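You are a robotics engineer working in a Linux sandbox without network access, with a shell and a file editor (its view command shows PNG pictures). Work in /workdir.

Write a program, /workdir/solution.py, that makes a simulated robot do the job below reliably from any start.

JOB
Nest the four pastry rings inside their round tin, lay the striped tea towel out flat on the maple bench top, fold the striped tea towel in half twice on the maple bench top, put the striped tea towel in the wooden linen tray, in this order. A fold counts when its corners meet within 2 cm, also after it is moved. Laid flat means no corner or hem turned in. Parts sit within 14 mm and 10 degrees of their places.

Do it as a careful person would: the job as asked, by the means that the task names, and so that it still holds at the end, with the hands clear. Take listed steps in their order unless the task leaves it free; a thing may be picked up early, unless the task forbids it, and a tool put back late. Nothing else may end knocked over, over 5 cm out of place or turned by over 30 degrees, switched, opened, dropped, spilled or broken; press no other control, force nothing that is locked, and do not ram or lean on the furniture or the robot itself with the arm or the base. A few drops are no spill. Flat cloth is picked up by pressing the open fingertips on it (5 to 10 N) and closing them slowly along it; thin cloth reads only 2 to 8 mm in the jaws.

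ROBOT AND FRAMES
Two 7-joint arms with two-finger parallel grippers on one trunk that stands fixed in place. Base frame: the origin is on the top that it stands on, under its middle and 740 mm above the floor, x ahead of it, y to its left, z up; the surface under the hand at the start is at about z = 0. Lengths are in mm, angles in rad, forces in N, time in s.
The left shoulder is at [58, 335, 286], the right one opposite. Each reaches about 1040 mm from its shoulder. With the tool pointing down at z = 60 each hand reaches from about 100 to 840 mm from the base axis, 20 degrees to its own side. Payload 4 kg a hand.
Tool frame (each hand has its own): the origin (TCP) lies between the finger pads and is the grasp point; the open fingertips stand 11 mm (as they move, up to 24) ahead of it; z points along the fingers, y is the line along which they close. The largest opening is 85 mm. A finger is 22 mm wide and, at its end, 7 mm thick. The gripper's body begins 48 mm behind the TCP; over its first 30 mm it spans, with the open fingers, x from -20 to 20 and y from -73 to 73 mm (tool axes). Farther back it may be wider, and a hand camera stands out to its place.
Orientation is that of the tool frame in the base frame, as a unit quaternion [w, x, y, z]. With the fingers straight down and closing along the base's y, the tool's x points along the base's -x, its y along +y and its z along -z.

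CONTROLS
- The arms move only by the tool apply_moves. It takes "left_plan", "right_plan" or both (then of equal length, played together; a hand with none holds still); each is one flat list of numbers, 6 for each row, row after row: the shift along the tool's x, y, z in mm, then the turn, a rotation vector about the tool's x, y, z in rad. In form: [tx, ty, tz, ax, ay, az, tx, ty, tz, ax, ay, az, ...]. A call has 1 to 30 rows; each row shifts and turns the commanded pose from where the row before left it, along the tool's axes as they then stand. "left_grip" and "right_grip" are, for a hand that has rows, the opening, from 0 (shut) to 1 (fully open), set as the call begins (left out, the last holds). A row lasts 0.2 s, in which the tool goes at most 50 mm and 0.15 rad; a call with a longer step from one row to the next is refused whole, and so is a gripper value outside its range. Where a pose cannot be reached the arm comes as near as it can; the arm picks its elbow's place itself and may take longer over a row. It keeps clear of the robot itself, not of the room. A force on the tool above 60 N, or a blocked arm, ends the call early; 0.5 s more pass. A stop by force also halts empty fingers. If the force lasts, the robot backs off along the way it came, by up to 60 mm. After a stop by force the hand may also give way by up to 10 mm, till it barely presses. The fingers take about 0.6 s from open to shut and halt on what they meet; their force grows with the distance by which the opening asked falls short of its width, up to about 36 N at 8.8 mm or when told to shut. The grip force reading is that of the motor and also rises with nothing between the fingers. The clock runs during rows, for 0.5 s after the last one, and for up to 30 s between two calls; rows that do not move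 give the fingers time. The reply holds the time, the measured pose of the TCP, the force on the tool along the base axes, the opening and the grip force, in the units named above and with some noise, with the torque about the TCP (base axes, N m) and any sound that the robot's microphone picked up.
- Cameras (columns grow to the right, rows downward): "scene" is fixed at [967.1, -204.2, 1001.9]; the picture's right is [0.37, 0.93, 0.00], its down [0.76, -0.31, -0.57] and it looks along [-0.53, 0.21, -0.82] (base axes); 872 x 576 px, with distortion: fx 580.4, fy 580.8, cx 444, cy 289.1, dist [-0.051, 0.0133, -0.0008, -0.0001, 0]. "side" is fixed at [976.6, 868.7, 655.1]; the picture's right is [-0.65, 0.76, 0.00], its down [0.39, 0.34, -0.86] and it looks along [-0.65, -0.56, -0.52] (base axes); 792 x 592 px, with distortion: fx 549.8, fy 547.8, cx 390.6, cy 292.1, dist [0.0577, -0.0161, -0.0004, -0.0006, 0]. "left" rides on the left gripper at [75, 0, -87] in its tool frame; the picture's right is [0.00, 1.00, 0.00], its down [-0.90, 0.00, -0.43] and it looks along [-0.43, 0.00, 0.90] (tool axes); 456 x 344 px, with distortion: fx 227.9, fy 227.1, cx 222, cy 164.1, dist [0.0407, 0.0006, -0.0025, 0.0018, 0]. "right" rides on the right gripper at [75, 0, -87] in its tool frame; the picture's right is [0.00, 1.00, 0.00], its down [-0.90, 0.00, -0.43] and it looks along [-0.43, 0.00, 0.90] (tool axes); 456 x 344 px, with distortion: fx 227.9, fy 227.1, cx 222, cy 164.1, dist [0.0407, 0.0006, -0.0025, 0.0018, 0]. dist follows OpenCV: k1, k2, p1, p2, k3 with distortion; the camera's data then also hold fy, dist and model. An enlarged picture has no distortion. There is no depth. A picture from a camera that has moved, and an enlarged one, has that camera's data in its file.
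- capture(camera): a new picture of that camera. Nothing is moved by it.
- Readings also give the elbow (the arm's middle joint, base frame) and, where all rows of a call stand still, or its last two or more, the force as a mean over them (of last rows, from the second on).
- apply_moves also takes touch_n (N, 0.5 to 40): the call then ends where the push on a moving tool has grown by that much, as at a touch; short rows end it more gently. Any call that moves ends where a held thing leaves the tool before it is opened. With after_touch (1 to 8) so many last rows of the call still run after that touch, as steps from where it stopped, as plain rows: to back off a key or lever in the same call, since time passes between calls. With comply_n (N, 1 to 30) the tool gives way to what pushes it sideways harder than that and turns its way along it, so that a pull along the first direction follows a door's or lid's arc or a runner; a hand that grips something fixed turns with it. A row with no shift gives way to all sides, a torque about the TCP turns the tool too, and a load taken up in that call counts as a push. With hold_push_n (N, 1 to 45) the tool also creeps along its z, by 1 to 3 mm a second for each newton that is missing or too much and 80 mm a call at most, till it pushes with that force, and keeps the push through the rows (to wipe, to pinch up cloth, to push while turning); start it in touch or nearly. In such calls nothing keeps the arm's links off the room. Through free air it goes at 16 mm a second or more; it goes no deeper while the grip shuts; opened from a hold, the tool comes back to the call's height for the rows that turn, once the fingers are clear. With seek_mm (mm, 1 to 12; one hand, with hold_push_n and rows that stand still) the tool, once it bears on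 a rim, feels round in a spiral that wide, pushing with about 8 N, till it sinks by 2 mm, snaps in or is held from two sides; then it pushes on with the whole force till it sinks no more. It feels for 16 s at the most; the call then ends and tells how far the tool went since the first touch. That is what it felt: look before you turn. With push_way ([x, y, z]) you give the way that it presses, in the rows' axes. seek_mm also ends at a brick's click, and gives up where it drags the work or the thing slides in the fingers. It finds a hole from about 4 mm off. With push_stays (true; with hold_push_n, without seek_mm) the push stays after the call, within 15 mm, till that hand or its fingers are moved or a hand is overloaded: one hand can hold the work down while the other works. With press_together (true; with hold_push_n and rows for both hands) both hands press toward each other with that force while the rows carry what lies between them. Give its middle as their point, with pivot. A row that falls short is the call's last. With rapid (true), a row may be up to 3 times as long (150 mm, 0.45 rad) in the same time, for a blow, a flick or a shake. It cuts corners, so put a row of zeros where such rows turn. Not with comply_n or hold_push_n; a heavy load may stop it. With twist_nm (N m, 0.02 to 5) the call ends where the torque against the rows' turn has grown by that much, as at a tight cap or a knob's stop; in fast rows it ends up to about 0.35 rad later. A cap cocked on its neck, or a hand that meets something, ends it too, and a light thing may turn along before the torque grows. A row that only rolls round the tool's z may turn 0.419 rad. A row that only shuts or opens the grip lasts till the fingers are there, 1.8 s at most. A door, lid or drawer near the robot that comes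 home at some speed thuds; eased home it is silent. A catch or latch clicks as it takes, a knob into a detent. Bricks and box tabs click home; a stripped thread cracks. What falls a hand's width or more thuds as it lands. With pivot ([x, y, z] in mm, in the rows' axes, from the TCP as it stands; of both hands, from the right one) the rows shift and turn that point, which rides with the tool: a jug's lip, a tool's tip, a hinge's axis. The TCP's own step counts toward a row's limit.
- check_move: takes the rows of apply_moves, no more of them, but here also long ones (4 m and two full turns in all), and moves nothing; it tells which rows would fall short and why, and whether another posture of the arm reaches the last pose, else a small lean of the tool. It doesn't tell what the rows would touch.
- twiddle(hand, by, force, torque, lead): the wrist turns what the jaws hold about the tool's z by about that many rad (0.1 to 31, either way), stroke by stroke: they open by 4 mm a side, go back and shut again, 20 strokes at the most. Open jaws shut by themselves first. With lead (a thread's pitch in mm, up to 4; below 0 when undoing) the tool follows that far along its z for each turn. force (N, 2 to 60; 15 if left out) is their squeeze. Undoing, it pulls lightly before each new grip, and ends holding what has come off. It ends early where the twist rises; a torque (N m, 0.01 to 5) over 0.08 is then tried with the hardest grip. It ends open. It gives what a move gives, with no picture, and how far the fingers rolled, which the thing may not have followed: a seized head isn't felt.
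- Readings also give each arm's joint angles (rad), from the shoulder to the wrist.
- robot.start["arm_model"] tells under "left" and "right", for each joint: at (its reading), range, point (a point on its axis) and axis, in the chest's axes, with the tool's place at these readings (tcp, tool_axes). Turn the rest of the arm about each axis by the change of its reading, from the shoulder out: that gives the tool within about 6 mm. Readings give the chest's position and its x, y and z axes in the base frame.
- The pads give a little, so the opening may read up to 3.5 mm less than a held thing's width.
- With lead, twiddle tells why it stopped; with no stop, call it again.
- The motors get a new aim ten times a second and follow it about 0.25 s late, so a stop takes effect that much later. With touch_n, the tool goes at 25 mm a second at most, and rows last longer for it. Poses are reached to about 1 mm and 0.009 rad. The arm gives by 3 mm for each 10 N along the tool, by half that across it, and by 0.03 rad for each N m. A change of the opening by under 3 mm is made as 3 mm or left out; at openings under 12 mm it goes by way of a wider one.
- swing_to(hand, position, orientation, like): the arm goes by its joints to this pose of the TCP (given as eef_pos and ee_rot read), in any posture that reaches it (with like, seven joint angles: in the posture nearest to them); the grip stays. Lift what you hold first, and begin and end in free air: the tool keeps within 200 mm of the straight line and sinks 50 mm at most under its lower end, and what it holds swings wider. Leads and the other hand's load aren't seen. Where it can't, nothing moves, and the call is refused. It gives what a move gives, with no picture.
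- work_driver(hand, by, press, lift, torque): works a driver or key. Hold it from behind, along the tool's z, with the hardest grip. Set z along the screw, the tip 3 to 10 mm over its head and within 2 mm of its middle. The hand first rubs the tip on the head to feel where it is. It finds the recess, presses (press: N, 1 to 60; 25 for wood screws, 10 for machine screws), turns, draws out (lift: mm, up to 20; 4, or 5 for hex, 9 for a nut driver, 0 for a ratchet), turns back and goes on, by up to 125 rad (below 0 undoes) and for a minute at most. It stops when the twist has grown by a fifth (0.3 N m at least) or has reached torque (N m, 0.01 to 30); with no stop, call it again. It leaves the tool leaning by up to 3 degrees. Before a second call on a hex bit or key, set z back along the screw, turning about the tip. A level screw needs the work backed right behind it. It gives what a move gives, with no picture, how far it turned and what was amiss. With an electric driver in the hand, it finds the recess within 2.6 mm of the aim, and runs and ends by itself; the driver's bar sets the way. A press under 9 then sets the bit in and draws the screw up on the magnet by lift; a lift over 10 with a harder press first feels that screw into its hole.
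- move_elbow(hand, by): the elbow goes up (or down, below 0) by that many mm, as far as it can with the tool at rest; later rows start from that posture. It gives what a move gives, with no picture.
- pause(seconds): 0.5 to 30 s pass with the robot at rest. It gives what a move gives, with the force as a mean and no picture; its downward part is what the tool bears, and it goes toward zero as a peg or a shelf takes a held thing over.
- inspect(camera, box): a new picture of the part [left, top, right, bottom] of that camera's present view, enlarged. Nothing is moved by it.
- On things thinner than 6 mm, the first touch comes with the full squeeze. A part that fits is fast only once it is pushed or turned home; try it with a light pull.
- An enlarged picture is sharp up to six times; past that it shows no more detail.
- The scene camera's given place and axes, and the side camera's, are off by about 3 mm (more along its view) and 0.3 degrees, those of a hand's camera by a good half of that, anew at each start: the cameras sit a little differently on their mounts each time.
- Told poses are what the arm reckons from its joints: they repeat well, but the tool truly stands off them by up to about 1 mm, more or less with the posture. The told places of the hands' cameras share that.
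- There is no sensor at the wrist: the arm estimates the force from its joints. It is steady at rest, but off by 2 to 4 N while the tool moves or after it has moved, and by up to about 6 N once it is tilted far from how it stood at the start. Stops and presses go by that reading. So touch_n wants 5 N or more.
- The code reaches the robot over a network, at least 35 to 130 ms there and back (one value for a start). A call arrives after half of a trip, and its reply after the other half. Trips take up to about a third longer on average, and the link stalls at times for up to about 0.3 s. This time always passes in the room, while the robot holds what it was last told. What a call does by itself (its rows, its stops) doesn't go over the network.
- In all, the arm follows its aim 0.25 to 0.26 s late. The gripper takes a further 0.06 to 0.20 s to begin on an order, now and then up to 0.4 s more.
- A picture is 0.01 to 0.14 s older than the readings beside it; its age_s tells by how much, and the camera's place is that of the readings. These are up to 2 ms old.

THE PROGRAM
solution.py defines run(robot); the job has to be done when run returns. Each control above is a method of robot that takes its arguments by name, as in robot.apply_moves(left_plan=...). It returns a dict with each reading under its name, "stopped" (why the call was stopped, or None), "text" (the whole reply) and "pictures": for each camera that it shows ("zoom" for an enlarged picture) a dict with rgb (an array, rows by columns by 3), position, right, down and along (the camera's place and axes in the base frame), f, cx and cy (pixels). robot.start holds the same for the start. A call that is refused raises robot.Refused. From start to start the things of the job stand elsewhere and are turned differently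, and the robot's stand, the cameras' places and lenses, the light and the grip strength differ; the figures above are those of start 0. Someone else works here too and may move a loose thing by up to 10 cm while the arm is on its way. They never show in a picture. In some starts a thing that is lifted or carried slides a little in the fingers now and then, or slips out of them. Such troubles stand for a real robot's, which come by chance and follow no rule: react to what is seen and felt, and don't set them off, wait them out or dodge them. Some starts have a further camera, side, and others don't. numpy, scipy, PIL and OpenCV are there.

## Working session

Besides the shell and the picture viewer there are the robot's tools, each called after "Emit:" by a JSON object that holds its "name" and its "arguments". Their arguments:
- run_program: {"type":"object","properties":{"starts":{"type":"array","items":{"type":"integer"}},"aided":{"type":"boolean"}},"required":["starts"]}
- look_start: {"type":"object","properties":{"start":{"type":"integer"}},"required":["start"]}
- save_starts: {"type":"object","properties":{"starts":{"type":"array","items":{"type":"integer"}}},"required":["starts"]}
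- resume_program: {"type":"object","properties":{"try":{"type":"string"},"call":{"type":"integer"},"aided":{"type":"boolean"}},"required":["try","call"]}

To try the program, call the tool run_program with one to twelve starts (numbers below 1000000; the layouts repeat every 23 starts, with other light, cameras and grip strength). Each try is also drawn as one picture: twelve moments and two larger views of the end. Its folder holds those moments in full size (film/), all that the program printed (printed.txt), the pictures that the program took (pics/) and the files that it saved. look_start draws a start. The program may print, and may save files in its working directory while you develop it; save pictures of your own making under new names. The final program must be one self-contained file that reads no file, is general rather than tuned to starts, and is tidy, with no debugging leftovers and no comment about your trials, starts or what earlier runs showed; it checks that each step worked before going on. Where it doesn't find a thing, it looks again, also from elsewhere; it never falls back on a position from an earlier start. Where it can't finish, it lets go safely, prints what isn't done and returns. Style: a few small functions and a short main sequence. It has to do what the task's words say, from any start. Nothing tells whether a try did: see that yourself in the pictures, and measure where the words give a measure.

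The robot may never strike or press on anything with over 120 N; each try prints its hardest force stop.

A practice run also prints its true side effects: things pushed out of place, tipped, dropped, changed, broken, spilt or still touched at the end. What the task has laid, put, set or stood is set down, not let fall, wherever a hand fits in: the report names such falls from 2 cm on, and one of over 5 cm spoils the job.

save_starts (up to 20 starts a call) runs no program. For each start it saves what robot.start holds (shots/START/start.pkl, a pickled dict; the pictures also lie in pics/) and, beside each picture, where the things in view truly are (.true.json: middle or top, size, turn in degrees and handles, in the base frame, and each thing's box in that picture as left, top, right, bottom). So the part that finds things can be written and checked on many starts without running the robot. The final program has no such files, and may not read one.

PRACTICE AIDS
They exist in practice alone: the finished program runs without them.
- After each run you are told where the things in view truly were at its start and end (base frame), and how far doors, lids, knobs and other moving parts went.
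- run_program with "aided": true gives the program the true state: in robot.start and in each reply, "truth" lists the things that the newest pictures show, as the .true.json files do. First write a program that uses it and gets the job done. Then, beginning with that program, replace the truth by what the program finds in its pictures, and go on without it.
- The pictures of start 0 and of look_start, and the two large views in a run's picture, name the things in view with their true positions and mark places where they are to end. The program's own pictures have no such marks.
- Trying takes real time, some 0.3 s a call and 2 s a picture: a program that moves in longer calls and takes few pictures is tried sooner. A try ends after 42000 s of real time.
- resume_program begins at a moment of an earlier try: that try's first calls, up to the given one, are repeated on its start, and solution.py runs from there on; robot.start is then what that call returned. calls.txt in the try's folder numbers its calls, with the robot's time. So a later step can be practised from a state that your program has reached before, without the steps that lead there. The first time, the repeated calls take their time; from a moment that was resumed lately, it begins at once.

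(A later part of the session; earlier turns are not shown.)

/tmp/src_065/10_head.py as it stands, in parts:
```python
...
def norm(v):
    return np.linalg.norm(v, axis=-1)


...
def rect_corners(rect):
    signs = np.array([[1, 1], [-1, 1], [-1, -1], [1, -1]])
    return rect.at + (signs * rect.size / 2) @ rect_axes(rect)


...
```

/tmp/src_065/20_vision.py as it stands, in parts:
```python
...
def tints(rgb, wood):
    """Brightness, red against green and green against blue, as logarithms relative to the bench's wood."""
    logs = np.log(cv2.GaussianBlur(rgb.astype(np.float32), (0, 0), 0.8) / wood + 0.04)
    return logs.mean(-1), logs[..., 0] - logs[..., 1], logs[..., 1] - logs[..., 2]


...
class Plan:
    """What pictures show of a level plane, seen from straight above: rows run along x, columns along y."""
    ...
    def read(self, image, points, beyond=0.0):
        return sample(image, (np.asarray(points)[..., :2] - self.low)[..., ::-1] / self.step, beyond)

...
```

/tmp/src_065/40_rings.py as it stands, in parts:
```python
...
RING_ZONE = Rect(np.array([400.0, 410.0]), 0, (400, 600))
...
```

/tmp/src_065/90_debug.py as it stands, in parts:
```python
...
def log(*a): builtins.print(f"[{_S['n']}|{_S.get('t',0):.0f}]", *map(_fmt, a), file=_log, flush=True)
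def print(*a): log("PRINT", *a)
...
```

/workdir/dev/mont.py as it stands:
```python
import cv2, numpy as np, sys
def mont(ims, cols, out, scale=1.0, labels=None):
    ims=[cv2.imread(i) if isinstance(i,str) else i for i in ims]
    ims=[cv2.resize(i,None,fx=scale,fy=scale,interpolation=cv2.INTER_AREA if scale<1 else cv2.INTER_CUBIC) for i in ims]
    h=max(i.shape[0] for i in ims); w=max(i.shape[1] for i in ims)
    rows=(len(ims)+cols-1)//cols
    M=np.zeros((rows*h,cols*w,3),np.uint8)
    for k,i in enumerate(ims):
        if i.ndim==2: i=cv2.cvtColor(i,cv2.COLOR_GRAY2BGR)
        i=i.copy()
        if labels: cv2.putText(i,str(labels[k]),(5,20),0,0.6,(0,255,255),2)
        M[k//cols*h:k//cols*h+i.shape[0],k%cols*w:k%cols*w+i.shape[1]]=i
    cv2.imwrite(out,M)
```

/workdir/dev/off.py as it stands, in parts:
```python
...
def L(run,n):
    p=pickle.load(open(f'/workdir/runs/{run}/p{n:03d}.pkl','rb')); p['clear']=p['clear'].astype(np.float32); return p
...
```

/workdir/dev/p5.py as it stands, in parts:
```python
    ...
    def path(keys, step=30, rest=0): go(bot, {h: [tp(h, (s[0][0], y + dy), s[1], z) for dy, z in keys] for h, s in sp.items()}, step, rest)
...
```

```bash
cd /workdir && cat src/40_rings.py && grep -v " mv " runs/067_start148/log.txt | cut -c1-220 | head -70
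```

```text
# ---------------------------------------------------------------- the rings

RingScene = namedtuple("RingScene", "tin rings towel board")

RING_ZONE = Rect(np.array([400.0, 410.0]), 0, (400, 600))
RING_VIEWS = [((420, 480), -np.pi), ((400, 280), -np.pi), ((380, 420), -np.pi / 2)]
RING_GRIP_DEPTH = 12
LEVEL = 0.14  # a round thing that seems to lean less than this stands level


def ring_pictures(bot):
    """Pictures of the rings' side of the bench, each from somewhere else."""
    outline = at_height(rect_outline(RING_ZONE), 20)
    bot.park(["left"])
    yield bot.look("scene", outline)
    for middle, yaw in RING_VIEWS:
        bot.move("left", view_pose(at_height(middle, 20), 450, yaw))
        yield bot.look("left", outline)


def survey_rings(bot, wanted):
    """Rough places of the tin and the rings, from further views while one that is wanted is missing."""
    tin, board, rings, towel = None, None, {}, np.zeros((0, 2))
    for picture in ring_pictures(bot):
        plan = Plan([picture], *rect_corners(RING_ZONE)[[2, 0]], 20, 1.5)
        tin = find_tin(plan) if tin is None else tin
        board = board or find_board([picture])
        cloth = towel_mask(plan, tin)
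        towel = np.concatenate([towel, plan.points[::3, ::3][cloth[::3, ::3]]])
        seen = {colour: find_ring(plan, colour, cloth) for colour in RINGS}
        rings = {**{colour: at for colour, at in seen.items() if at is not None}, **rings}
        if tin is not None and board and wanted in rings:
            return RingScene(tin, rings, towel, board)
    raise Trouble(f"the tin, the board or the {wanted} ring is nowhere to be seen")


def aligned(scene, tin):
    """The survey, shifted so that its tin lies where a close look has found it."""
    shift = tin.at[:2] - scene.tin
    if norm(shift) > 35:
        raise Trouble("the tin is not where it was")
    return RingScene(scene.tin + shift, {colour: at + shift for colour, at in scene.rings.items()},
                     scene.towel + shift, scene.board._replace(at=scene.board.at + shift))


def obstacles(scene, without):
    """Points on all that a hand must keep clear of."""
    points = [at_height(scene.towel, z) for z in (5, 20)]
    things = {"tin": (scene.tin, TIN_DIAMETER, (24,)), **{c: (at, RINGS[c], (24, 38)) for c, at in scene.rings.items()}}
    for name, (at, diameter, heights) in things.items():
        if name != without:
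            points += [circle(at_height(at, z), UP, diameter / 2, 36) for z in heights]
    return np.concatenate(points)


def top_grasp(top, axis, diameter, yaw, depth=RING_GRIP_DEPTH):
    """The pose that takes a round thing across its upper end."""
    return Pose(top + axis * (tip_length(diameter) - depth), turn_onto(UP, axis) @ downward(yaw))


def best_yaw(top, axis, diameter, avoid):
    """The yaw that leaves the open fingers most room."""
    middle, opening = easy_yaw("left", top), min(diameter + 18, MAX_OPENING)
    return max(middle + np.linspace(-np.pi / 2, np.pi / 2, 25), key=lambda yaw: min(
        clearance(top_grasp(top, axis, diameter, yaw), opening, avoid), 25) - abs(yaw - middle))


def two_views(bot, at, yaw, opening, finder):
    """Close pictures of a thing, from straight above and from where the hand stands over it, and its rough place."""
    axes, pictures = downward(yaw), []
    for back, z, radius in ((55, TRAVEL_HEIGHT + 40, 75), (0, TRAVEL_HEIGHT, 55)):
        bot.move("left", Pose(at_height(at, z) - back * axes[:, 0], axes), grip=opening, rest=1)
        pictures.append(bot.look("left", ball(at_height(at, 22), radius)))
        at = finder(Plan(pictures, at - 70, at + 70, 22, 1.0))
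        if at is None:
            raise Trouble("a thing is not where it was")
    return pictures, at


def measure_tin(bot, scene):
    """The tin, and how many rings, from the smallest on, stand in it."""
    pictures, at = two_views(bot, scene.tin, easy_yaw("left", scene.tin), MAX_OPENING, find_tin)
    heights = (BOARD_HEIGHT + TIN_HEIGHT, TIN_HEIGHT)
    if outside_by(scene.board, scene.tin) > TIN_DIAMETER / 4:
        heights = heights[::-1]
    for tin in filter(None, (fit_level_tin(pictures[0], at_height(at, z)) for z in heights)):
        nested = len(list(takewhile(lambda colour: ring_in_tin(pictures, tin, colour), RINGS)))
        if nested:
            return tin, nested
    tin = fit_tin(pictures, Round(at_height(at, 22), UP))
    if tin is None:
        raise Trouble("the tin's rim is not clearly seen")
    if tilt(tin.axis) < LEVEL:
        tin = Round(at_height(tin.at, min(heights, key=lambda z: abs(z - tin.at[2]))), UP)
    return tin, 0


def measure_ring(bot, scene, colour):
    """A ring, and the scene with the towel as it is seen from straight above that ring."""
    at = scene.rings[colour]
    yaw = best_yaw(at_height(at, 34), UP, RINGS[colour], obstacles(scene, colour))
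    pictures, at = two_views(bot, at, yaw, RINGS[colour] + 18, lambda plan: find_ring(plan, colour, towel_mask(plan)))
    ring = fit_ring(pictures, colour, ring_guesses(at))
    if ring is None:
        raise Trouble(f"the {colour} ring is not clearly seen")
    if tilt(ring.axis) < LEVEL:
        ring = Round(ring_top(ring) - UP * RING_HEIGHT / 2, UP)
    plan = Plan(pictures[:1], at - 80, at + 80, 22, 3.0)
    cloth = towel_mask(plan, scene.tin) & (norm(plan.points - ring.at[:2]) > RINGS[colour] / 2 + 2)
    return ring, scene._replace(towel=plan.points[cloth])


def take(bot, grasp, diameter, lift):
    """Close the left hand on a round thing and lift it; the last stretch in is felt."""
    inward = grasp.axes[:, 2]
    bot.move("left", Pose(at_height(grasp.at - 45 * inward, TRAVEL_HEIGHT), grasp.axes), shifted(grasp, -45 * inward),
             shifted(grasp, -20 * inward), grip=min(diameter + 18, MAX_OPENING))
    if bot.feel("left", grasp.at - bot.pose("left").at, 5) and norm(bot.pose("left").at - grasp.at) > 4:
        raise Trouble("the fingers met something on the way in")
    bot.grip({"left": diameter - 7})
    bot.move("left", shifted(bot.pose("left"), lift * UP), step=25)
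    if not diameter - 5.5 < bot.opening("left") < diameter + 1.5:
        raise Trouble("the fingers did not get hold")


def set_down(bot, drop, diameter):
    """Lower what the left hand holds by about this much, until it stands, and draw the hand away."""
    goal = bot.pose("left").at[2] - drop
    touched = drop > 5 and bot.feel("left", (3 - drop) * UP, 4)
    if touched and bot.pose("left").at[2] > goal + 7:
        bot.move("left", shifted(bot.pose("left"), 12 * UP))
        return False
    if not touched:
        bot.feel("left", (goal - 4 - bot.pose("left").at[2]) * UP, 1.2)
    bot.grip({"left": diameter + 10})
    pose = bot.pose("left")
    bot.move("left", shifted(pose, -25 * pose.axes[:, 2]), shifted(pose, -25 * pose.axes[:, 2] + 40 * UP), step=30)
    return True


def level_tin(bot, scene, tin):
    """Set a tin that hangs off the board's edge a little further onto the board."""
    avoid = obstacles(scene, "tin")
    yaw = best_yaw(tin.at, tin.axis, TIN_DIAMETER, np.concatenate([avoid, board_points(scene.board)]))
    grasp = top_grasp(tin.at, tin.axis, TIN_DIAMETER, yaw, 8)
    spots = np.concatenate([circle(at_height(tin.at, BOARD_HEIGHT + TIN_HEIGHT), UP, r, 24) for r in (24, 30, 36)])
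    spot = max(spots, key=lambda spot: min(
        -outside_by(scene.board, spot), 4 * (norm(avoid[:, :2] - spot[:2]).min() - TIN_DIAMETER / 2),
        4 * clearance(top_grasp(spot, UP, TIN_DIAMETER, yaw, 8), MAX_OPENING, avoid)))
    take(bot, grasp, TIN_DIAMETER, 16)
    bot.move("left", shifted(top_grasp(spot, UP, TIN_DIAMETER, yaw, 8), 10 * UP), step=20)
    if not set_down(bot, 10, TIN_DIAMETER):
        raise Trouble("the tin met something on its way down")


def board_points(board):
    grid = np.array(list(product(*(np.linspace(-side / 2, side / 2, side // 8) for side in board.size))))
    return at_height(board.at + grid @ rect_axes(board), BOARD_HEIGHT)


def slanted_grasp(middle, diameter, yaw, pitch):
    axes = downward(yaw, pitch)
    return Pose(middle - axes[:, 2] * (tip_length(diameter) - 3), axes)


def first_reachable(bot, poses, purpose):
    for pose in poses[:25]:
        rows = as_rows([bot.pose("left")] + between("left", bot.pose("left"), pose, 6))
        if "short" not in bot.robot.check_move(left_plan=rows)["text"]:
            return pose
    raise Trouble("there is no room to " + purpose)


def free_spots(scene, colour, near):
    """Where the middle of a ring would be on level spots with room around them, the nearest first."""
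    radius, others = RINGS[colour] / 2, obstacles(scene, colour)[:, :2]
    spots = sorted((near[:2] + offset for offset in product(range(-160, 161, 20), repeat=2)),
                   key=lambda spot: norm(spot - near[:2]))
    return [at_height(spot, RING_HEIGHT / 2 + BOARD_HEIGHT * (outside_by(scene.board, spot) < 0)) for spot in spots
            if abs(outside_by(scene.board, spot)) > radius + 15 and norm(others - spot).min() > radius + 25
            and 310 < spot[0] < 520 and spot[1] < scene.board.at[1] + 130]


def stand_up(bot, scene, colour, ring):
    """Take a ring that lies on its side across its middle, turn it a quarter turn and stand it on a free spot."""
    diameter, pitch, others = RINGS[colour], 0.6, obstacles(scene, colour)
    avoid = np.concatenate([others, board_points(scene.board)])
    grasps = [slanted_grasp(ring.at, diameter, bearing(side * ring.axis), -pitch) for side in (1, -1)]
    grasp = first_reachable(bot, sorted(grasps, key=lambda pose: -clearance(pose, diameter + 18, avoid)),
                            f"take the {colour} ring")
    places = [slanted_grasp(spot, diameter, easy_yaw("left", spot) + turn, np.pi / 2 - pitch)
              for spot in free_spots(scene, colour, ring.at)[:30:2] for turn in (0, -0.7, 0.7, -1.4, 1.4)]
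    place = first_reachable(bot, [pose for pose in places if clearance(pose, diameter + 10, avoid) > 3
                                  and clearance(pose, diameter + 10, others) > 15], f"stand the {colour} ring up")
    take(bot, grasp, diameter, 44)
    bot.move("left", shifted(place, 42 * UP), shifted(place, 10 * UP), step=30)
    if not set_down(bot, 10, diameter):
        raise Trouble(f"the {colour} ring met something on its way down")


def tin_from_above(bot, tin, colour):
    """With the left camera over the tin: the tin, and what this ring has to go around, as they are now."""
    picture, place = bot.look("left", ball(tin.at, 50)), list(RINGS).index(colour)
    tin = fit_level_tin(picture, tin.at)
    inner = ring_in_tin([picture], tin, list(RINGS)[place - 1]) if tin and place else tin
    if inner is None:
        raise Trouble("the tin is not where it was")
    return tin, inner


def lower_into_tin(bot, colour, in_hand, tin):
    """Lower the held ring around the smaller ones, draw them with it to the tin's middle and set it down."""
    axes, gap, overlap = downward(easy_yaw("left", tin.at)), 8, 10
    hover = tin.at + (TIN_FLOOR - TIN_HEIGHT + 1.5 * RING_HEIGHT + gap) * UP
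    beside = hover - 66 * axes[:, 0]
    bot.move("left", Pose(beside - axes @ in_hand, axes), rest=1)
    tin, inner = tin_from_above(bot, tin, colour)
    held = Round(bot.pose("left").at + axes @ in_hand, UP)
    slid = slid_down(bot.look("left", ball(held.at, RINGS[colour] / 2 + 22)), colour, held)
    above = Pose(at_height(inner.at, hover[2] + slid) - axes @ in_hand, axes)
    bot.move("left", Pose(beside + slid * UP - axes @ in_hand, axes), above, step=30, rest=1)
    bot.move("left", above)
    if not bot.feel("left", -(gap + overlap) * UP, 3):
        bot.move("left", shifted(above, at_height(tin.at - inner.at, -gap - overlap)), step=3)
        if set_down(bot, RING_HEIGHT - overlap, RINGS[colour]):
            return True
    bot.move("left", Pose(at_height(bot.pose("left").at, above.at[2]), axes), step=15)
    return False


def nest_ring(bot, scene, colour, ring, tin):
    """Carry a standing ring to the tin, low, and put it in; if it does not go in, take it to a free spot."""
    yaw = best_yaw(ring_top(ring), ring.axis, RINGS[colour], obstacles(scene, colour))
    grasp = top_grasp(ring_top(ring), ring.axis, RINGS[colour], yaw)
    in_hand, carry = (ring.at - grasp.at) @ grasp.axes, BOARD_HEIGHT + 1.5 * RING_HEIGHT + 10
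    take(bot, grasp, RINGS[colour], carry - ring.at[2])
    try:
        if not any(lower_into_tin(bot, colour, in_hand, tin) for _ in range(2)):
            raise Trouble(f"the {colour} ring does not go down into the tin")
    except Trouble:
        for spot in free_spots(scene, colour, ring.at)[:bot.holds("left")]:
            bot.move("left", Pose(at_height(spot, carry + in_hand[2]), downward(easy_yaw("left", spot))))
        raise


def next_ring_step(bot, count):
    """Level the tin, stand the next ring up or nest it, whichever is due; gives how many rings should be nested."""
    colour = list(RINGS)[min(count, len(RINGS) - 1)]
    scene = survey_rings(bot, colour)
    tin, nested = measure_tin(bot, scene)
    if nested == len(RINGS):
        return None
    if nested != count:
        return nested
    scene = aligned(scene, tin)
    if tilt(tin.axis) > LEVEL:
        level_tin(bot, scene, tin)
        return count
    ring, scene = measure_ring(bot, scene, colour)
    if tilt(ring.axis) > 0.8:
        stand_up(bot, scene, colour, ring)
        return count
    nest_ring(bot, scene, colour, ring, tin)
    return count + 1


def let_go_of_ring(bot):
    """Set down whatever the left hand holds, and raise it."""
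    if bot.holds("left"):
        with suppress(Trouble):
            bot.feel("left", -bot.pose("left").at[2] * UP, 3)
    bot.grip({"left": bot.opening("left") + 12})
    bot.shift({"left": max(TRAVEL_HEIGHT - bot.pose("left").at[2], 0) * UP})


def nest_rings(bot):
    count = 0
    for _ in range(16):
        try:
            count = next_ring_step(bot, count)
        except Trouble as trouble:
            print("Trying again:", trouble)
            let_go_of_ring(bot)
        if count is None:
            return
    raise Trouble("the rings would not all go into the tin")


[3|5] < mount_error [2.0, 0.9, -0.2]
[5|5] < mount_error [0.0, 0.0, 0.0]
[6|8] STEP nest_rings
[6|8] > survey_rings  red
[9|9] < survey_rings [[494.0, 542.0],{red:[505.1, 426.9],yellow:[390.7, 318.1],green:[328.2, 537.5],blue:[418.2, 446.0]},arr(964, 2),Rect([426.0, 486.0] 2.0 [270, 190])]
[13|13] < fit_level_tin R([495.2, 541.8, 24.0] t0) TRUE [[496.00,541.00,17.00],0]
[13|13] < ring_in_tin None TRUE [[509.00,426.00,24.00],0]
[13|13] < fit_level_tin R([494.5, 540.2, 14.0] t0) TRUE [[496.00,541.00,17.00],0]
[13|13] < ring_in_tin None TRUE [[509.00,426.00,24.00],0]
[13|13] < fit_tin R([495.3, 541.4, 23.5] t2) TRUE [[496.00,541.00,17.00],0]
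[17|16] < fit_ring R([509.2, 427.1, 23.2] t3) TRUE [[509.00,426.00,24.00],0]
[17|16] > nest_ring  [[495.3, 541.4],{red:[506.4, 426.2],yellow:[392.0, 317.4],green:[329.5, 536.9],blue:[419.5, 445.4]},arr(66, 2),Rect([427.0, 485.0] 2.0 [270, 190])] red R([508.5, 427.2, 23.1] t0) R([495.3, 541.4, 24.
[21|21] > lower_into_tin  red [0.0, 0.0, 25.5] R([495.3, 541.4, 24.0] t0)
[23|22] < fit_level_tin R([495.2, 541.2, 24.0] t0) TRUE [[496.00,541.00,17.00],0]
[24|22] < slid_down -0.50
[28|28] > set_down  18 30
[32|33] < set_down True
[32|33] < lower_into_tin True
[32|33] > survey_rings  yellow
[35|36] < survey_rings [[420.5, 446.0],{red:[490.2, 543.5],yellow:[390.1, 317.9],green:[328.2, 537.5],blue:[418.2, 446.0]},arr(964, 2),Rect([426.0, 486.0] 2.0 [270, 190])]
[39|40] < fit_level_tin None TRUE [[496.00,541.00,17.00],0]
[39|40] < fit_level_tin R([423.1, 444.1, 14.0] t0) TRUE [[496.00,541.00,17.00],0]
[39|40] < ring_in_tin None TRUE [[496.00,541.00,27.00],0]
[39|40] < fit_tin None TRUE [[496.00,541.00,17.00],0]
[39|40] PRINT Trying again: the tin's rim is not clearly seen
[39|40] > let_go_of_ring 
[41|41] > survey_rings  yellow
[43|44] < survey_rings [[420.5, 446.0],{red:[490.2, 543.5],yellow:[390.1, 317.9],green:[328.2, 537.5],blue:[418.2, 446.0]},arr(964, 2),Rect([426.0, 486.0] 2.0 [270, 190])]
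[47|49] < fit_level_tin None TRUE [[496.00,541.00,17.00],0]
[47|49] < fit_level_tin R([423.4, 445.6, 14.0] t0) TRUE [[496.00,541.00,17.00],0]
[47|49] < ring_in_tin None TRUE [[496.00,541.00,27.00],0]
[47|49] < fit_tin None TRUE [[496.00,541.00,17.00],0]
[47|49] PRINT Trying again: the tin's rim is not clearly seen
[47|49] > let_go_of_ring 
[49|51] > survey_rings  yellow
[51|53] < survey_rings [[420.5, 446.0],{red:[490.2, 543.5],yellow:[392.0, 318.5],green:[328.2, 537.5],blue:[418.2, 446.0]},arr(966, 2),Rect([426.0, 486.0] 2.0 [270, 190])]
[55|58] < fit_level_tin None TRUE [[496.00,541.00,17.00],0]
[55|58] < fit_level_tin R([419.1, 448.1, 14.0] t0) TRUE [[496.00,541.00,17.00],0]
[55|58] < ring_in_tin None TRUE [[496.00,541.00,27.00],0]
[55|58] < fit_tin None TRUE [[496.00,541.00,17.00],0]
[55|58] PRINT Trying again: the tin's rim is not clearly seen
[55|58] > let_go_of_ring 
[57|59] > survey_rings  yellow
[60|63] < survey_rings [[420.5, 446.0],{red:[490.2, 543.5],yellow:[390.1, 317.9],green:[328.2, 537.5],blue:[418.2, 446.0]},arr(964, 2),Rect([426.0, 486.0] 2.0 [270, 190])]
[64|67] < fit_level_tin None TRUE [[496.00,541.00,17.00],0]
[64|67] < fit_level_tin R([423.5, 445.6, 14.0] t0) TRUE [[496.00,541.00,17.00],0]
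[64|67] < ring_in_tin None TRUE [[496.00,541.00,27.00],0]
[64|67] < fit_tin None TRUE [[496.00,541.00,17.00],0]
[64|67] PRINT Trying again: the tin's rim is not clearly seen
[64|67] > let_go_of_ring 
[66|69] > survey_rings  yellow
[68|72] < survey_rings [[419.0, 447.5],{red:[490.2, 543.5],yellow:[392.0, 318.5],green:[329.0, 537.5],blue:[418.2, 446.0]},arr(964, 2),Rect([426.0, 486.0] 2.0 [270, 190])]
[72|75] < fit_level_tin None TRUE [[496.00,541.00,17.00],0]
[72|75] < fit_level_tin R([423.5, 444.9, 14.0] t0) TRUE [[496.00,541.00,17.00],0]
[72|75] < ring_in_tin None TRUE [[496.00,541.00,27.00],0]
[72|75] < fit_tin None TRUE [[496.00,541.00,17.00],0]
[72|75] PRINT Trying again: the tin's rim is not clearly seen
[72|75] > let_go_of_ring 
[74|77] > survey_rings  yellow
[76|79] < survey_rings [[420.5, 446.0],{red:[491.0, 543.5],yellow:[389.9, 317.8],green:[328.2, 537.5],blue:[418.2, 446.0]},arr(963, 2),Rect([426.0, 486.0] 2.0 [270, 190])]
[80|83] < fit_level_tin None TRUE [[496.00,541.00,17.00],0]
[80|83] < fit_level_tin R([423.0, 443.6, 14.0] t0) TRUE [[496.00,541.00,17.00],0]
[80|83] < ring_in_tin None TRUE [[496.00,541.00,27.00],0]
[80|83] < fit_tin None TRUE [[496.00,541.00,17.00],0]
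[80|83] PRINT Trying again: the tin's rim is not clearly seen
[80|83] > let_go_of_ring 
[82|85] > survey_rings  yellow
[84|88] < survey_rings [[419.0, 447.5],{red:[490.2, 543.5],yellow:[390.1, 317.9],green:[328.2, 537.5],blue:[416.6, 445.7]},arr(964, 2),Rect([426.0, 486.0] 2.0 [270, 190])]
[88|92] < fit_level_tin None TRUE [[496.00,541.00,17.00],0]
[88|92] < fit_level_tin None TRUE [[496.00,541.00,17.00],0]
```

```bash
cd /workdir && cat src/20_vision.py src/25_finders.py; cat dev/off.py; python3 dev/tm.py t1 2 700 067_start148:9,35,37,39
```

```text
# ---------------------------------------------------------------- pictures

def project(picture, points):
    rays = np.asarray(points, float) - picture["position"]
    depth = np.maximum(rays @ picture["along"], 1.0)
    x, y = rays @ picture["right"] / depth, rays @ picture["down"] / depth
    if "dist" in picture:
        k1, k2, p1, p2, k3 = picture["dist"]
        r = np.minimum(x * x + y * y, 2.0)
        gain = 1 + r * (k1 + r * (k2 + r * k3))
        x, y = x * gain + 2 * p1 * x * y + p2 * (r + 2 * x * x), y * gain + p1 * (r + 2 * y * y) + 2 * p2 * x * y
    return np.stack([picture["cx"] + picture["f"] * x, picture["cy"] + picture.get("fy", picture["f"]) * y], -1)


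def sample(image, pixels, beyond=0.0):
    return ndimage.map_coordinates(image.astype(np.float32, copy=False), [pixels[..., 1], pixels[..., 0]],
                                   output=float, order=1, cval=beyond)


def disc(radius):
    size = 2 * int(round(radius)) + 1
    return cv2.getStructuringElement(cv2.MORPH_ELLIPSE, (size, size))


def morph(mask, operation, radius):
    return cv2.morphologyEx(mask.astype(np.uint8), operation, disc(radius)) > 0


def largest(mask):
    labels, count = ndimage.label(mask)
    return labels == 1 + np.argmax(np.bincount(labels.ravel())[1:]) if count else mask


def edge_distance(mask):
    """Signed distance in pixels from a mask's edge; below 0 inside it."""
    out, inside = (cv2.distanceTransform(m.astype(np.uint8), cv2.DIST_L2, 5) for m in (~mask, mask))
    return np.where(mask, 0.5 - inside, out - 0.5).clip(-1e3, 1e3)


def tints(rgb, wood):
    """Brightness, red against green and green against blue, as logarithms relative to the bench's wood."""
    logs = np.log(cv2.GaussianBlur(rgb.astype(np.float32), (0, 0), 0.8) / wood + 0.04)
    return logs.mean(-1), logs[..., 0] - logs[..., 1], logs[..., 1] - logs[..., 2]


def colours(rgb, wood):
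    _, red, yellow = tints(rgb, wood)
    masks = {"red": red > 0.35,
             "yellow": (yellow > 0.45) & (np.abs(red) < 0.25),
             "green": (red < -0.22) & (yellow > -0.06),
             "blue": yellow < -0.5}
    painted = np.any(list(masks.values()), 0)
    masks["grey"] = (red + yellow < -0.28) & ~painted
    masks["thing"] = masks["grey"] | painted
    return masks


class Plan:
    """What pictures show of a level plane, seen from straight above: rows run along x, columns along y."""

    def __init__(self, pictures, low, high, z=0.0, step=2.0):
        self.low, self.step = np.array(low, float), step
        self.points = np.stack(np.meshgrid(*(np.arange(a, b, step) for a, b in zip(low, high)), indexing="ij"), -1)
        self.rgb = np.ones(self.points.shape[:2] + (3,), np.float32)
        self.seen = np.zeros(self.points.shape[:2], bool)
        for picture in pictures:
            pixels = project(picture, at_height(self.points, z)).astype(np.float32)
            fresh = (sample(picture["clear"], pixels) > 0.99) & ~self.seen
            rgb = cv2.remap(picture["rgb"], pixels, None, cv2.INTER_LINEAR) / picture["wood"]
            self.rgb[fresh] = rgb[fresh]
            self.seen |= fresh
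        self.masks = colours(self.rgb, 1.0)

    def read(self, image, points, beyond=0.0):
        return sample(image, (np.asarray(points)[..., :2] - self.low)[..., ::-1] / self.step, beyond)

    def peak(self, score):
        return self.points[np.unravel_index(np.argmax(score), score.shape)]

    def morph(self, mask, operation, radius):
        return morph(mask, operation, radius / self.step)


def fit_rect(plan, feature, size, near, far):
    """The rectangle along whose outline the feature falls most from `near` inside to `far` outside."""
    def bands(at, angle):
        return [rect_outline(Rect(at, angle, np.add(size, 2 * grow)), 80) for grow in (-near, far)]

    reach = int(norm(size) / 2 / plan.step) + 10
    found = []
    for angle in np.radians(np.arange(-90, 90, 2)):
        kernel = np.zeros((2 * reach + 1,) * 2, np.float32)
        for band, sign in zip(bands(np.zeros(2), angle), (1, -1)):
            np.add.at(kernel, tuple(np.round(band / plan.step + reach).astype(int).T), sign / len(band))
        score = cv2.filter2D(feature, -1, kernel, borderType=cv2.BORDER_CONSTANT)
        found.append((score.max(), angle, plan.peak(score)))
    score, angle, at = max(found, key=lambda f: f[0])
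    return Rect(at, angle, size), score


def find_wooden(plan, tint, size, contrast):
    """A wooden rectangle on the bench, told from it by a tint that is higher by about `contrast`."""
    wood = plan.seen & ~plan.morph(plan.masks["thing"], cv2.MORPH_DILATE, 4) & (plan.points[..., 0] < BENCH_FRONT)
    feature = np.where(wood, np.clip(tint / contrast, -0.5, 1.5) - 0.5, 0).astype(np.float32)
    rect, score = fit_rect(plan, feature, size, 4, 5)
    return rect if score > 0.3 else None


def find_board(pictures):
    plan = Plan(pictures, (120, 100), (620, 800), BOARD_HEIGHT)
    _, red, yellow = tints(plan.rgb, 1.0)
    return find_wooden(plan, red + yellow, BOARD_SIZE, 0.12)


def find_tray(pictures):
    plan = Plan(pictures, (40, -620), (620, 160), TRAY_HEIGHT)
    return find_wooden(plan, tints(plan.rgb, 1.0)[1], TRAY_SIZE, 0.1)


def find_tin(plan):
    """The middle of the one round patch of the tin's size that has grey in it and wood around it."""
    def share(mask, inner, outer):
        span = np.arange(-outer, outer + 1, plan.step)
        radius = np.hypot(*np.meshgrid(span, span))
        kernel = ((radius >= inner) & (radius <= outer)).astype(np.float32)
        return cv2.filter2D(mask.astype(np.float32), -1, kernel / kernel.sum(), borderType=cv2.BORDER_CONSTANT)

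    thing, grey = plan.masks["thing"], plan.masks["grey"]
    thing = thing | (ndimage.binary_fill_holes(thing) & (tints(plan.rgb, 1.0)[0] < -0.7))
    score = (share(thing, 0, 34) + np.minimum(share(grey, 0, 36), 0.2) - share(grey, 42, 50)
             - 0.3 * share(thing, 38, 46))
    return plan.peak(score) if score.max() > 0.72 else None


def towel_mask(plan, tin=None):
    """The largest patch of white and blue on the bench."""
    cloth = (plan.masks["grey"] | plan.masks["blue"]) & plan.seen
    if tin is not None:
        cloth &= norm(plan.points - tin[:2]) > TIN_DIAMETER / 2 + 10
    labels, count = ndimage.label(plan.morph(cloth, cv2.MORPH_OPEN, 4))
    if not count:
        return np.zeros_like(cloth)
    blue, white = (ndimage.sum(plan.masks[c], labels, range(1, count + 1)) for c in ("blue", "grey"))
    body = labels == 1 + np.argmax(np.minimum(3 * blue, white))
    return ndimage.binary_fill_holes(cloth & plan.morph(body, cv2.MORPH_DILATE, 6))


def find_ring(plan, colour, towel):
    """The rough middle of a ring; the towel's stripes don't count as the blue one."""
    mask = plan.masks[colour] & plan.seen & (plan.points[..., 0] < BENCH_FRONT + 20)
    if colour == "blue":
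        white = plan.morph(plan.masks["grey"] & towel, cv2.MORPH_OPEN, 4)
        mask &= ~plan.morph(white, cv2.MORPH_DILATE, 14)
    radius = RINGS[colour] / 2
    amount = cv2.filter2D(mask.astype(np.float32), -1, disc((radius + 8) / plan.step).astype(np.float32))
    if amount.max() * plan.step ** 2 < 5 * radius:
        return None
    near = plan.points[mask & (norm(plan.points - plan.peak(amount)) < radius + 14)]
    return np.array(cv2.minEnclosingCircle(near.astype(np.float32))[0])


def hull_mask(shape, pixels):
    mask = np.zeros(shape, np.uint8)
    if len(pixels) > 2:
        cv2.fillConvexPoly(mask, cv2.convexHull(np.round(np.clip(pixels, -3e3, 3e3) * 16).astype(np.int32)), 1, shift=4)
    return mask > 0


def ring_outline(picture, ring, diameter):
    """The points of a ring that bound its silhouette in a picture."""
    camera = picture["position"]
    axis = ring.axis if ring.axis @ (camera - ring.at) > 0 else -ring.axis
    ends = [ring.at + side * axis * RING_HEIGHT / 2 for side in (1, -1)]
    near, far = (circle(end, axis, diameter / 2 - 0.3) for end in ends)
    facing = np.sum((near - ends[0]) * (camera - near), -1) > 0
    sides = [np.linspace(near[i], far[i], 8) for i in np.flatnonzero(facing != np.roll(facing, 1))]
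    return np.concatenate([near[~facing], far[facing]] + sides)


def tin_outline(picture, tin, diameter):
    return circle(tin.at, tin.axis, diameter / 2 - 1.0, 90)


def outline_field(picture, mask, outline, margin):
    """The outline's points that are in view, and each pixel's distance in mm from the edge of the mask near them."""
    scale = norm(outline.mean(0) - picture["position"]) / picture["f"]
    near = edge_distance(hull_mask(mask.shape, project(picture, outline))) * scale < margin
    body = hull_mask(mask.shape, np.argwhere(morph(mask & near, cv2.MORPH_OPEN, 1))[:, ::-1])
    return picture, outline[sample(picture["clear"], project(picture, outline)) > 0.99], edge_distance(body) * scale


def fit_round(views, found, outline_of, diameter):
    """Shift and lean a round thing until its outline lies on those of the masks; also gives the share that does."""
    for margin, softness in ((16, 5.0), (10, 2.0), (4, 0.7), (3, 0.7)):
        start, sides = found, turn_onto(UP, found.axis)[:, :2] / 20
        fields = [outline_field(picture, mask, outline_of(picture, start, diameter), margin) for picture, mask in views]

        def misses(change):
            turn = turned(sides @ change[3:])
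            gaps = [sample(field, project(picture, start.at + change[:3] + (points - start.at) @ turn.T), 20.0)
                    for picture, points, field in fields]
            return np.concatenate(gaps + [change * softness * [0.05, 0.05, 0.1, 0.1, 0.1]])

        fit = least_squares(misses, np.zeros(5), loss="cauchy", f_scale=softness, max_nfev=20)
        found = Round(start.at + fit.x[:3], turned(sides @ fit.x[3:]) @ start.axis)
    agreement = np.sum(np.exp(-fit.fun[:-5] ** 2 / 2)) / max(len(fit.fun) - 5, 25)
    return Round(found.at, found.axis if found.axis[2] >= 0 else -found.axis), agreement


def ring_view(picture, colour, at):
    """A picture with the towel counted as hiding things, and the mask of a ring near this place."""
    masks, light = colours(picture["rgb"], picture["wood"]), tints(picture["rgb"], picture["wood"])[0]
    millimetre = picture["f"] / norm(at - picture["position"])
    white = morph(masks["grey"] & (light > -0.45), cv2.MORPH_OPEN, 3 * millimetre)
    towel = morph(morph(white, cv2.MORPH_CLOSE, 14 * millimetre), cv2.MORPH_DILATE, 3 * millimetre)
    mask = masks[colour] | (masks["grey"] & (light < -0.6) & (colour == "blue"))
    return dict(picture, clear=picture["clear"] * ~towel), mask & ~towel


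def ring_top(ring):
    return ring.at + ring.axis * RING_HEIGHT / 2


def rim_shine(picture, mask, at):
    """For each pixel, how much it stands out as a thin bright line within a ring's mask, from 0 to 1."""
    millimetre = picture["f"] / norm(at - picture["position"])
    light = tints(picture["rgb"], picture["wood"])[0]
    light = np.where(mask, light, -4).astype(np.float32)
    ridge = cv2.morphologyEx(light, cv2.MORPH_TOPHAT, disc(1.5 * millimetre))
    return picture, cv2.GaussianBlur(ridge.clip(0, 0.4) / 0.4, (0, 0), 0.9 * millimetre)


def shine_on(shines, points):
    return np.concatenate([sample(shine, project(picture, points)) for picture, shine in shines], -1)


def fit_rim(views, ring, diameter):
    """Shift and lean a standing ring until its top edge lies on the bright line in the pictures."""
    shines, sides = [rim_shine(*view, ring.at) for view in views], turn_onto(UP, ring.axis)[:, :2] / 20

    def changed(change):
        axis = turned(sides @ change[3:]) @ ring.axis
        return Round(ring_top(ring) + change[:3] - axis * RING_HEIGHT / 2, axis)

    def dullness(change):
        trial = changed(change)
        return -np.sqrt(shine_on(shines, circle(ring_top(trial), trial.axis, diameter / 2 - RIM_INSET, 90)) + 0.1).mean()

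    return changed(minimize(dullness, np.zeros(5), method="Powell", options={"xtol": 0.01, "ftol": 1e-5}).x)


def fit_ring(pictures, colour, guesses):
    views = [ring_view(picture, colour, guesses[0].at) for picture in pictures]
    fits = [fit_round(views, guess, ring_outline, RINGS[colour]) for guess in guesses]
    ring, agreement = max(fits, key=lambda fit: fit[1])
    if agreement < 0.6:
        return None
    return fit_rim(views, ring, RINGS[colour]) if tilt(ring.axis) < 0.8 else ring


def ring_in_tin(pictures, tin, colour):
    """A ring as it stands upright on the tin's floor, if it does."""
    top = tin.at + (TIN_FLOOR - TIN_HEIGHT + RING_HEIGHT) * UP
    shines = [rim_shine(picture, colours(picture["rgb"], picture["wood"])[colour], top) for picture in pictures]
    span = np.arange(-1, 1.01, 0.025) * (TIN_DIAMETER - RINGS[colour]) / 2
    tops = top + at_height(np.array(list(product(span, span))), 0)
    shine = shine_on(shines, tops[:, None] + circle(0 * UP, UP, RINGS[colour] / 2 - RIM_INSET))
    best = np.argmax(np.sqrt(shine + 0.1).mean(-1))
    return Round(tops[best] - RING_HEIGHT / 2 * UP, UP) if np.mean(shine[best] > 0.12) > 0.8 else None


def slid_down(picture, colour, ring):
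    """How far a held ring hangs below where it should be, by the near edge of its lower end."""
    foot, radius = ring.at - ring.axis * RING_HEIGHT / 2, RINGS[colour] / 2 - 0.9
    edge = circle(foot, ring.axis, radius)
    edge = edge[(edge - foot) @ unit(at_height(picture["position"] - foot, 0)) > 0.7 * radius]
    field, drops = edge_distance(colours(picture["rgb"], picture["wood"])[colour]), np.arange(-3, 14, 0.5)
    misses = np.abs(np.median(sample(field, project(picture, edge - drops[:, None, None] * UP), 99), -1))
    return drops[np.argmin(misses)] if misses.min() < 2 else 0.0


def fit_tin(pictures, guess):
    """The empty tin, level or not."""
    views = [(picture, colours(picture["rgb"], picture["wood"])["thing"]) for picture in pictures]
    tin, agreement = fit_round(views, guess, tin_outline, TIN_DIAMETER)
    return tin if agreement > 0.6 else None


def fit_level_tin(picture, near):
    """A level tin by the step in colour at its outer edge, which shows also where it mirrors the rings."""
    layers = tints(picture["rgb"], picture["wood"])
    for reach in (12, 1.5):
        span = np.linspace(-reach, reach, 25)
        middles = near + at_height(np.array(list(product(span, span))), 0)
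        inside, outside = (project(picture, middles[:, None] + circle(0 * UP, UP, TIN_DIAMETER / 2 + grow))
                           for grow in (-1.7, 0.3))
        step = sum(np.abs(sample(layer, inside) - sample(layer, outside)) for layer in layers)
        wood = np.abs(sample(layers[1], outside)) + np.abs(sample(layers[2], outside)) < 0.3
        score = (np.minimum(step, 0.4) / 0.4 * wood).mean(-1)
        near = middles[np.argmax(score)]
    return Round(near, UP) if score.max() > 0.5 else None


def ring_guesses(xy):
    """A ring standing or lying at about this place."""
    axes = [UP] + [at_height(heading(a), 0) for a in np.arange(4) * np.pi / 4]
    return [Round(at_height(xy, 20), axis) for axis in axes]


import glob,pickle,sys
exec(''.join(open(f).read() for f in sorted(glob.glob('/workdir/src/[1-8]*.py'))))
from mont import mont
def prep(p,wood=None):
    if wood is None:
        g=np.array([(x,y,0) for x in range(270,560,10) for y in range(-400,600,10)],float)
        u=project(p,g).astype(int); u=u[(u[:,0]>=0)&(u[:,0]<456)&(u[:,1]>=0)&(u[:,1]<190)]
        wood=np.median(p['rgb'][u[:,1],u[:,0]],0).astype(np.float32)
    p['wood']=wood; p['clear']=np.ones(p['rgb'].shape[:2],np.float32)
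    if 'dist' in p and p['rgb'].shape[1]==456: p['clear'][192:]=0
    return p
def L(run,n):
    p=pickle.load(open(f'/workdir/runs/{run}/p{n:03d}.pkl','rb')); p['clear']=p['clear'].astype(np.float32); return p
def bgr(p): return p['rgb'][...,::-1].copy()
def dots(im,p,pts,c=(0,255,255),r=1):
    for u in project(p,pts).reshape(-1,2): cv2.circle(im,tuple(np.round(u).astype(int)),r,c,-1)
    return im
```

View /workdir/v/t1.png

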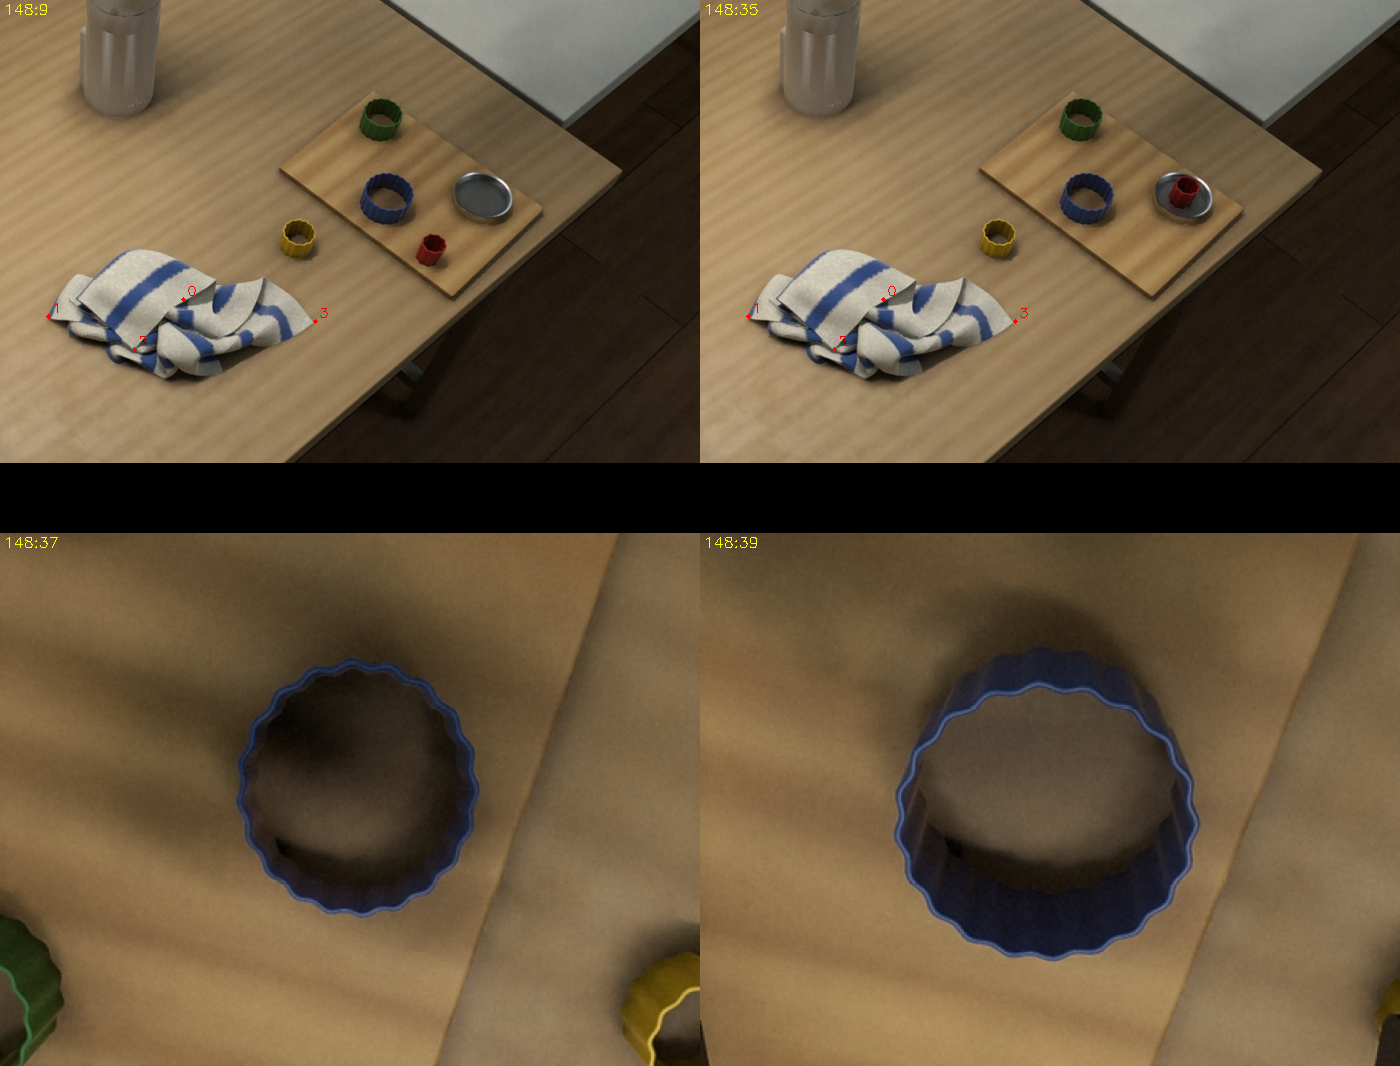

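```bash
cd /workdir && cat > dev/tin_test.py <<'EOF'
import sys,os; sys.path.insert(0,'/workdir/dev')
from off import *
import re
from multiprocessing import Pool
def scores(plan):
    def share(mask, inner, outer):
        span = np.arange(-outer, outer + 1, plan.step)
        radius = np.hypot(*np.meshgrid(span, span))
        kernel = ((radius >= inner) & (radius <= outer)).astype(np.float32)
        return cv2.filter2D(mask.astype(np.float32), -1, kernel / kernel.sum(), borderType=cv2.BORDER_CONSTANT)
    thing, grey = plan.masks["thing"], plan.masks["grey"]
    thing = thing | (ndimage.binary_fill_holes(thing) & (tints(plan.rgb, 1.0)[0] < -0.7))
    s = (share(thing, 0, 34) + np.minimum(share(grey, 0, 36), 0.2) - share(grey, 42, 50) - 0.3 * share(thing, 38, 46))
    red,blue=share(plan.masks['red'],0,30),share(plan.masks['blue'],0,36)
    return s, s-np.clip(blue-10*red,0,1), red, blue
def job(a):
    run,n=a; p=L(run,n)
    t=[o for o in p.get('truth') or [] if 'round tin' in o['name'] and 'centre' in o]
    if p['camera']!='scene' or not t: return
    t=np.array(t[0]['centre'][:2]); plan=Plan([p], *rect_corners(RING_ZONE)[[2, 0]], 20, 1.5); near=norm(plan.points-t)<25
    s,s2,red,blue=scores(plan); i=np.unravel_index(np.argmax(np.where(near,s,-9)),s.shape)
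    return run,n,s[near].max(),s[~near].max(),s2[near].max(),s2[~near].max(),red[i],blue[i]
J=[]
for d in sorted(glob.glob('runs/0[1-6]*')):
    if not os.path.exists(d+'/log.txt'): continue
    ns=[int(m) for m in re.findall(r'\[(\d+)\|\d+\] < survey_rings',open(d+'/log.txt').read())]
    J+=[(d[5:],n) for n in ns if os.path.exists(f'{d}/p{n:03d}.pkl')]
R=[r for r in Pool(8).map(job,J) if r]; print(len(J),len(R))
for key,name in ((lambda r:r[2]-r[3],'old'),(lambda r:r[4]-r[5],'new'),(lambda r:r[4],'newabs')):
    print(name); 
    for r in sorted(R,key=key)[:22 if name=='old' else 8]: print(r[0],r[1],np.round(r[2:],2))
print('full', sorted(round(float(r[6]),3) for r in R if r[7]>0.15)[:12])
EOF
python3 dev/tin_test.py; nproc
```

```text
778 685
old
067_start148 76 [ 1.01  1.08  1.01  0.78  0.47 -0.  ]
067_start148 90 [ 1.02  1.09  1.02  0.78  0.47 -0.  ]
067_start148 68 [1.02 1.09 1.02 0.78 0.47 0.  ]
067_start148 35 [1.02 1.08 1.02 0.77 0.47 0.  ]
067_start148 51 [ 1.01  1.08  1.01  0.78  0.47 -0.  ]
067_start148 43 [ 1.02  1.08  1.02  0.77  0.47 -0.  ]
067_start148 60 [1.02 1.08 1.02 0.78 0.47 0.  ]
067_start148 84 [ 1.02  1.08  1.02  0.77  0.47 -0.  ]
067_start148 101 [ 1.02  1.08  1.02  0.78  0.47 -0.  ]
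067_start148 141 [1.02 1.07 1.02 0.78 0.47 0.  ]
067_start148 152 [ 1.02  1.07  1.02  0.78  0.47 -0.  ]
067_start148 160 [1.02 1.07 1.02 0.77 0.47 0.  ]
067_start148 133 [ 1.02  1.07  1.02  0.78  0.47 -0.  ]
067_start148 122 [ 1.02  1.05  1.02  0.78  0.47 -0.  ]
067_start144 113 [0.97 1.   0.97 1.   0.29 0.39]
067_start144 121 [0.97 1.   0.97 1.   0.29 0.39]
067_start148 112 [ 1.02  1.03  1.02  0.77  0.47 -0.  ]
067_start147 113 [0.96 0.96 0.96 0.96 0.24 0.44]
067_start147 121 [0.95 0.96 0.95 0.96 0.22 0.43]
023_start10 61 [0.96 0.97 0.96 0.78 0.29 0.  ]
049_start123 121 [0.89 0.89 0.89 0.89 0.24 0.4 ]
012_start2 77 [ 0.89  0.89  0.89  0.69  0.25 -0.  ]
new
067_start144 113 [0.97 1.   0.97 1.   0.29 0.39]
067_start144 121 [0.97 1.   0.97 1.   0.29 0.39]
067_start147 113 [0.96 0.96 0.96 0.96 0.24 0.44]
067_start147 121 [0.95 0.96 0.95 0.96 0.22 0.43]
049_start123 121 [0.89 0.89 0.89 0.89 0.24 0.4 ]
049_start123 113 [0.9  0.89 0.9  0.89 0.24 0.4 ]
011_start5 114 [1.05 1.04 1.05 1.04 0.02 0.  ]
029_start5 113 [0.97 0.96 0.97 0.96 0.25 0.41]
newabs
043_start110 61 [ 0.85  0.79  0.85  0.72  0.12 -0.  ]
067_start140 77 [ 0.87  0.82  0.87  0.58  0.12 -0.  ]
012_start2 77 [ 0.89  0.89  0.89  0.69  0.25 -0.  ]
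049_start123 121 [0.89 0.89 0.89 0.89 0.24 0.4 ]
065_start134 61 [0.9  0.75 0.9  0.64 0.2  0.  ]
049_start123 113 [0.9  0.89 0.9  0.89 0.24 0.4 ]
020_start2 77 [ 0.9   0.89  0.9   0.69  0.27 -0.  ]
043_start111 77 [ 0.91  0.79  0.91  0.75  0.23 -0.  ]
full [0.158, 0.161, 0.169, 0.193, 0.193, 0.196, 0.199, 0.207, 0.211, 0.213, 0.213, 0.214]
2
```

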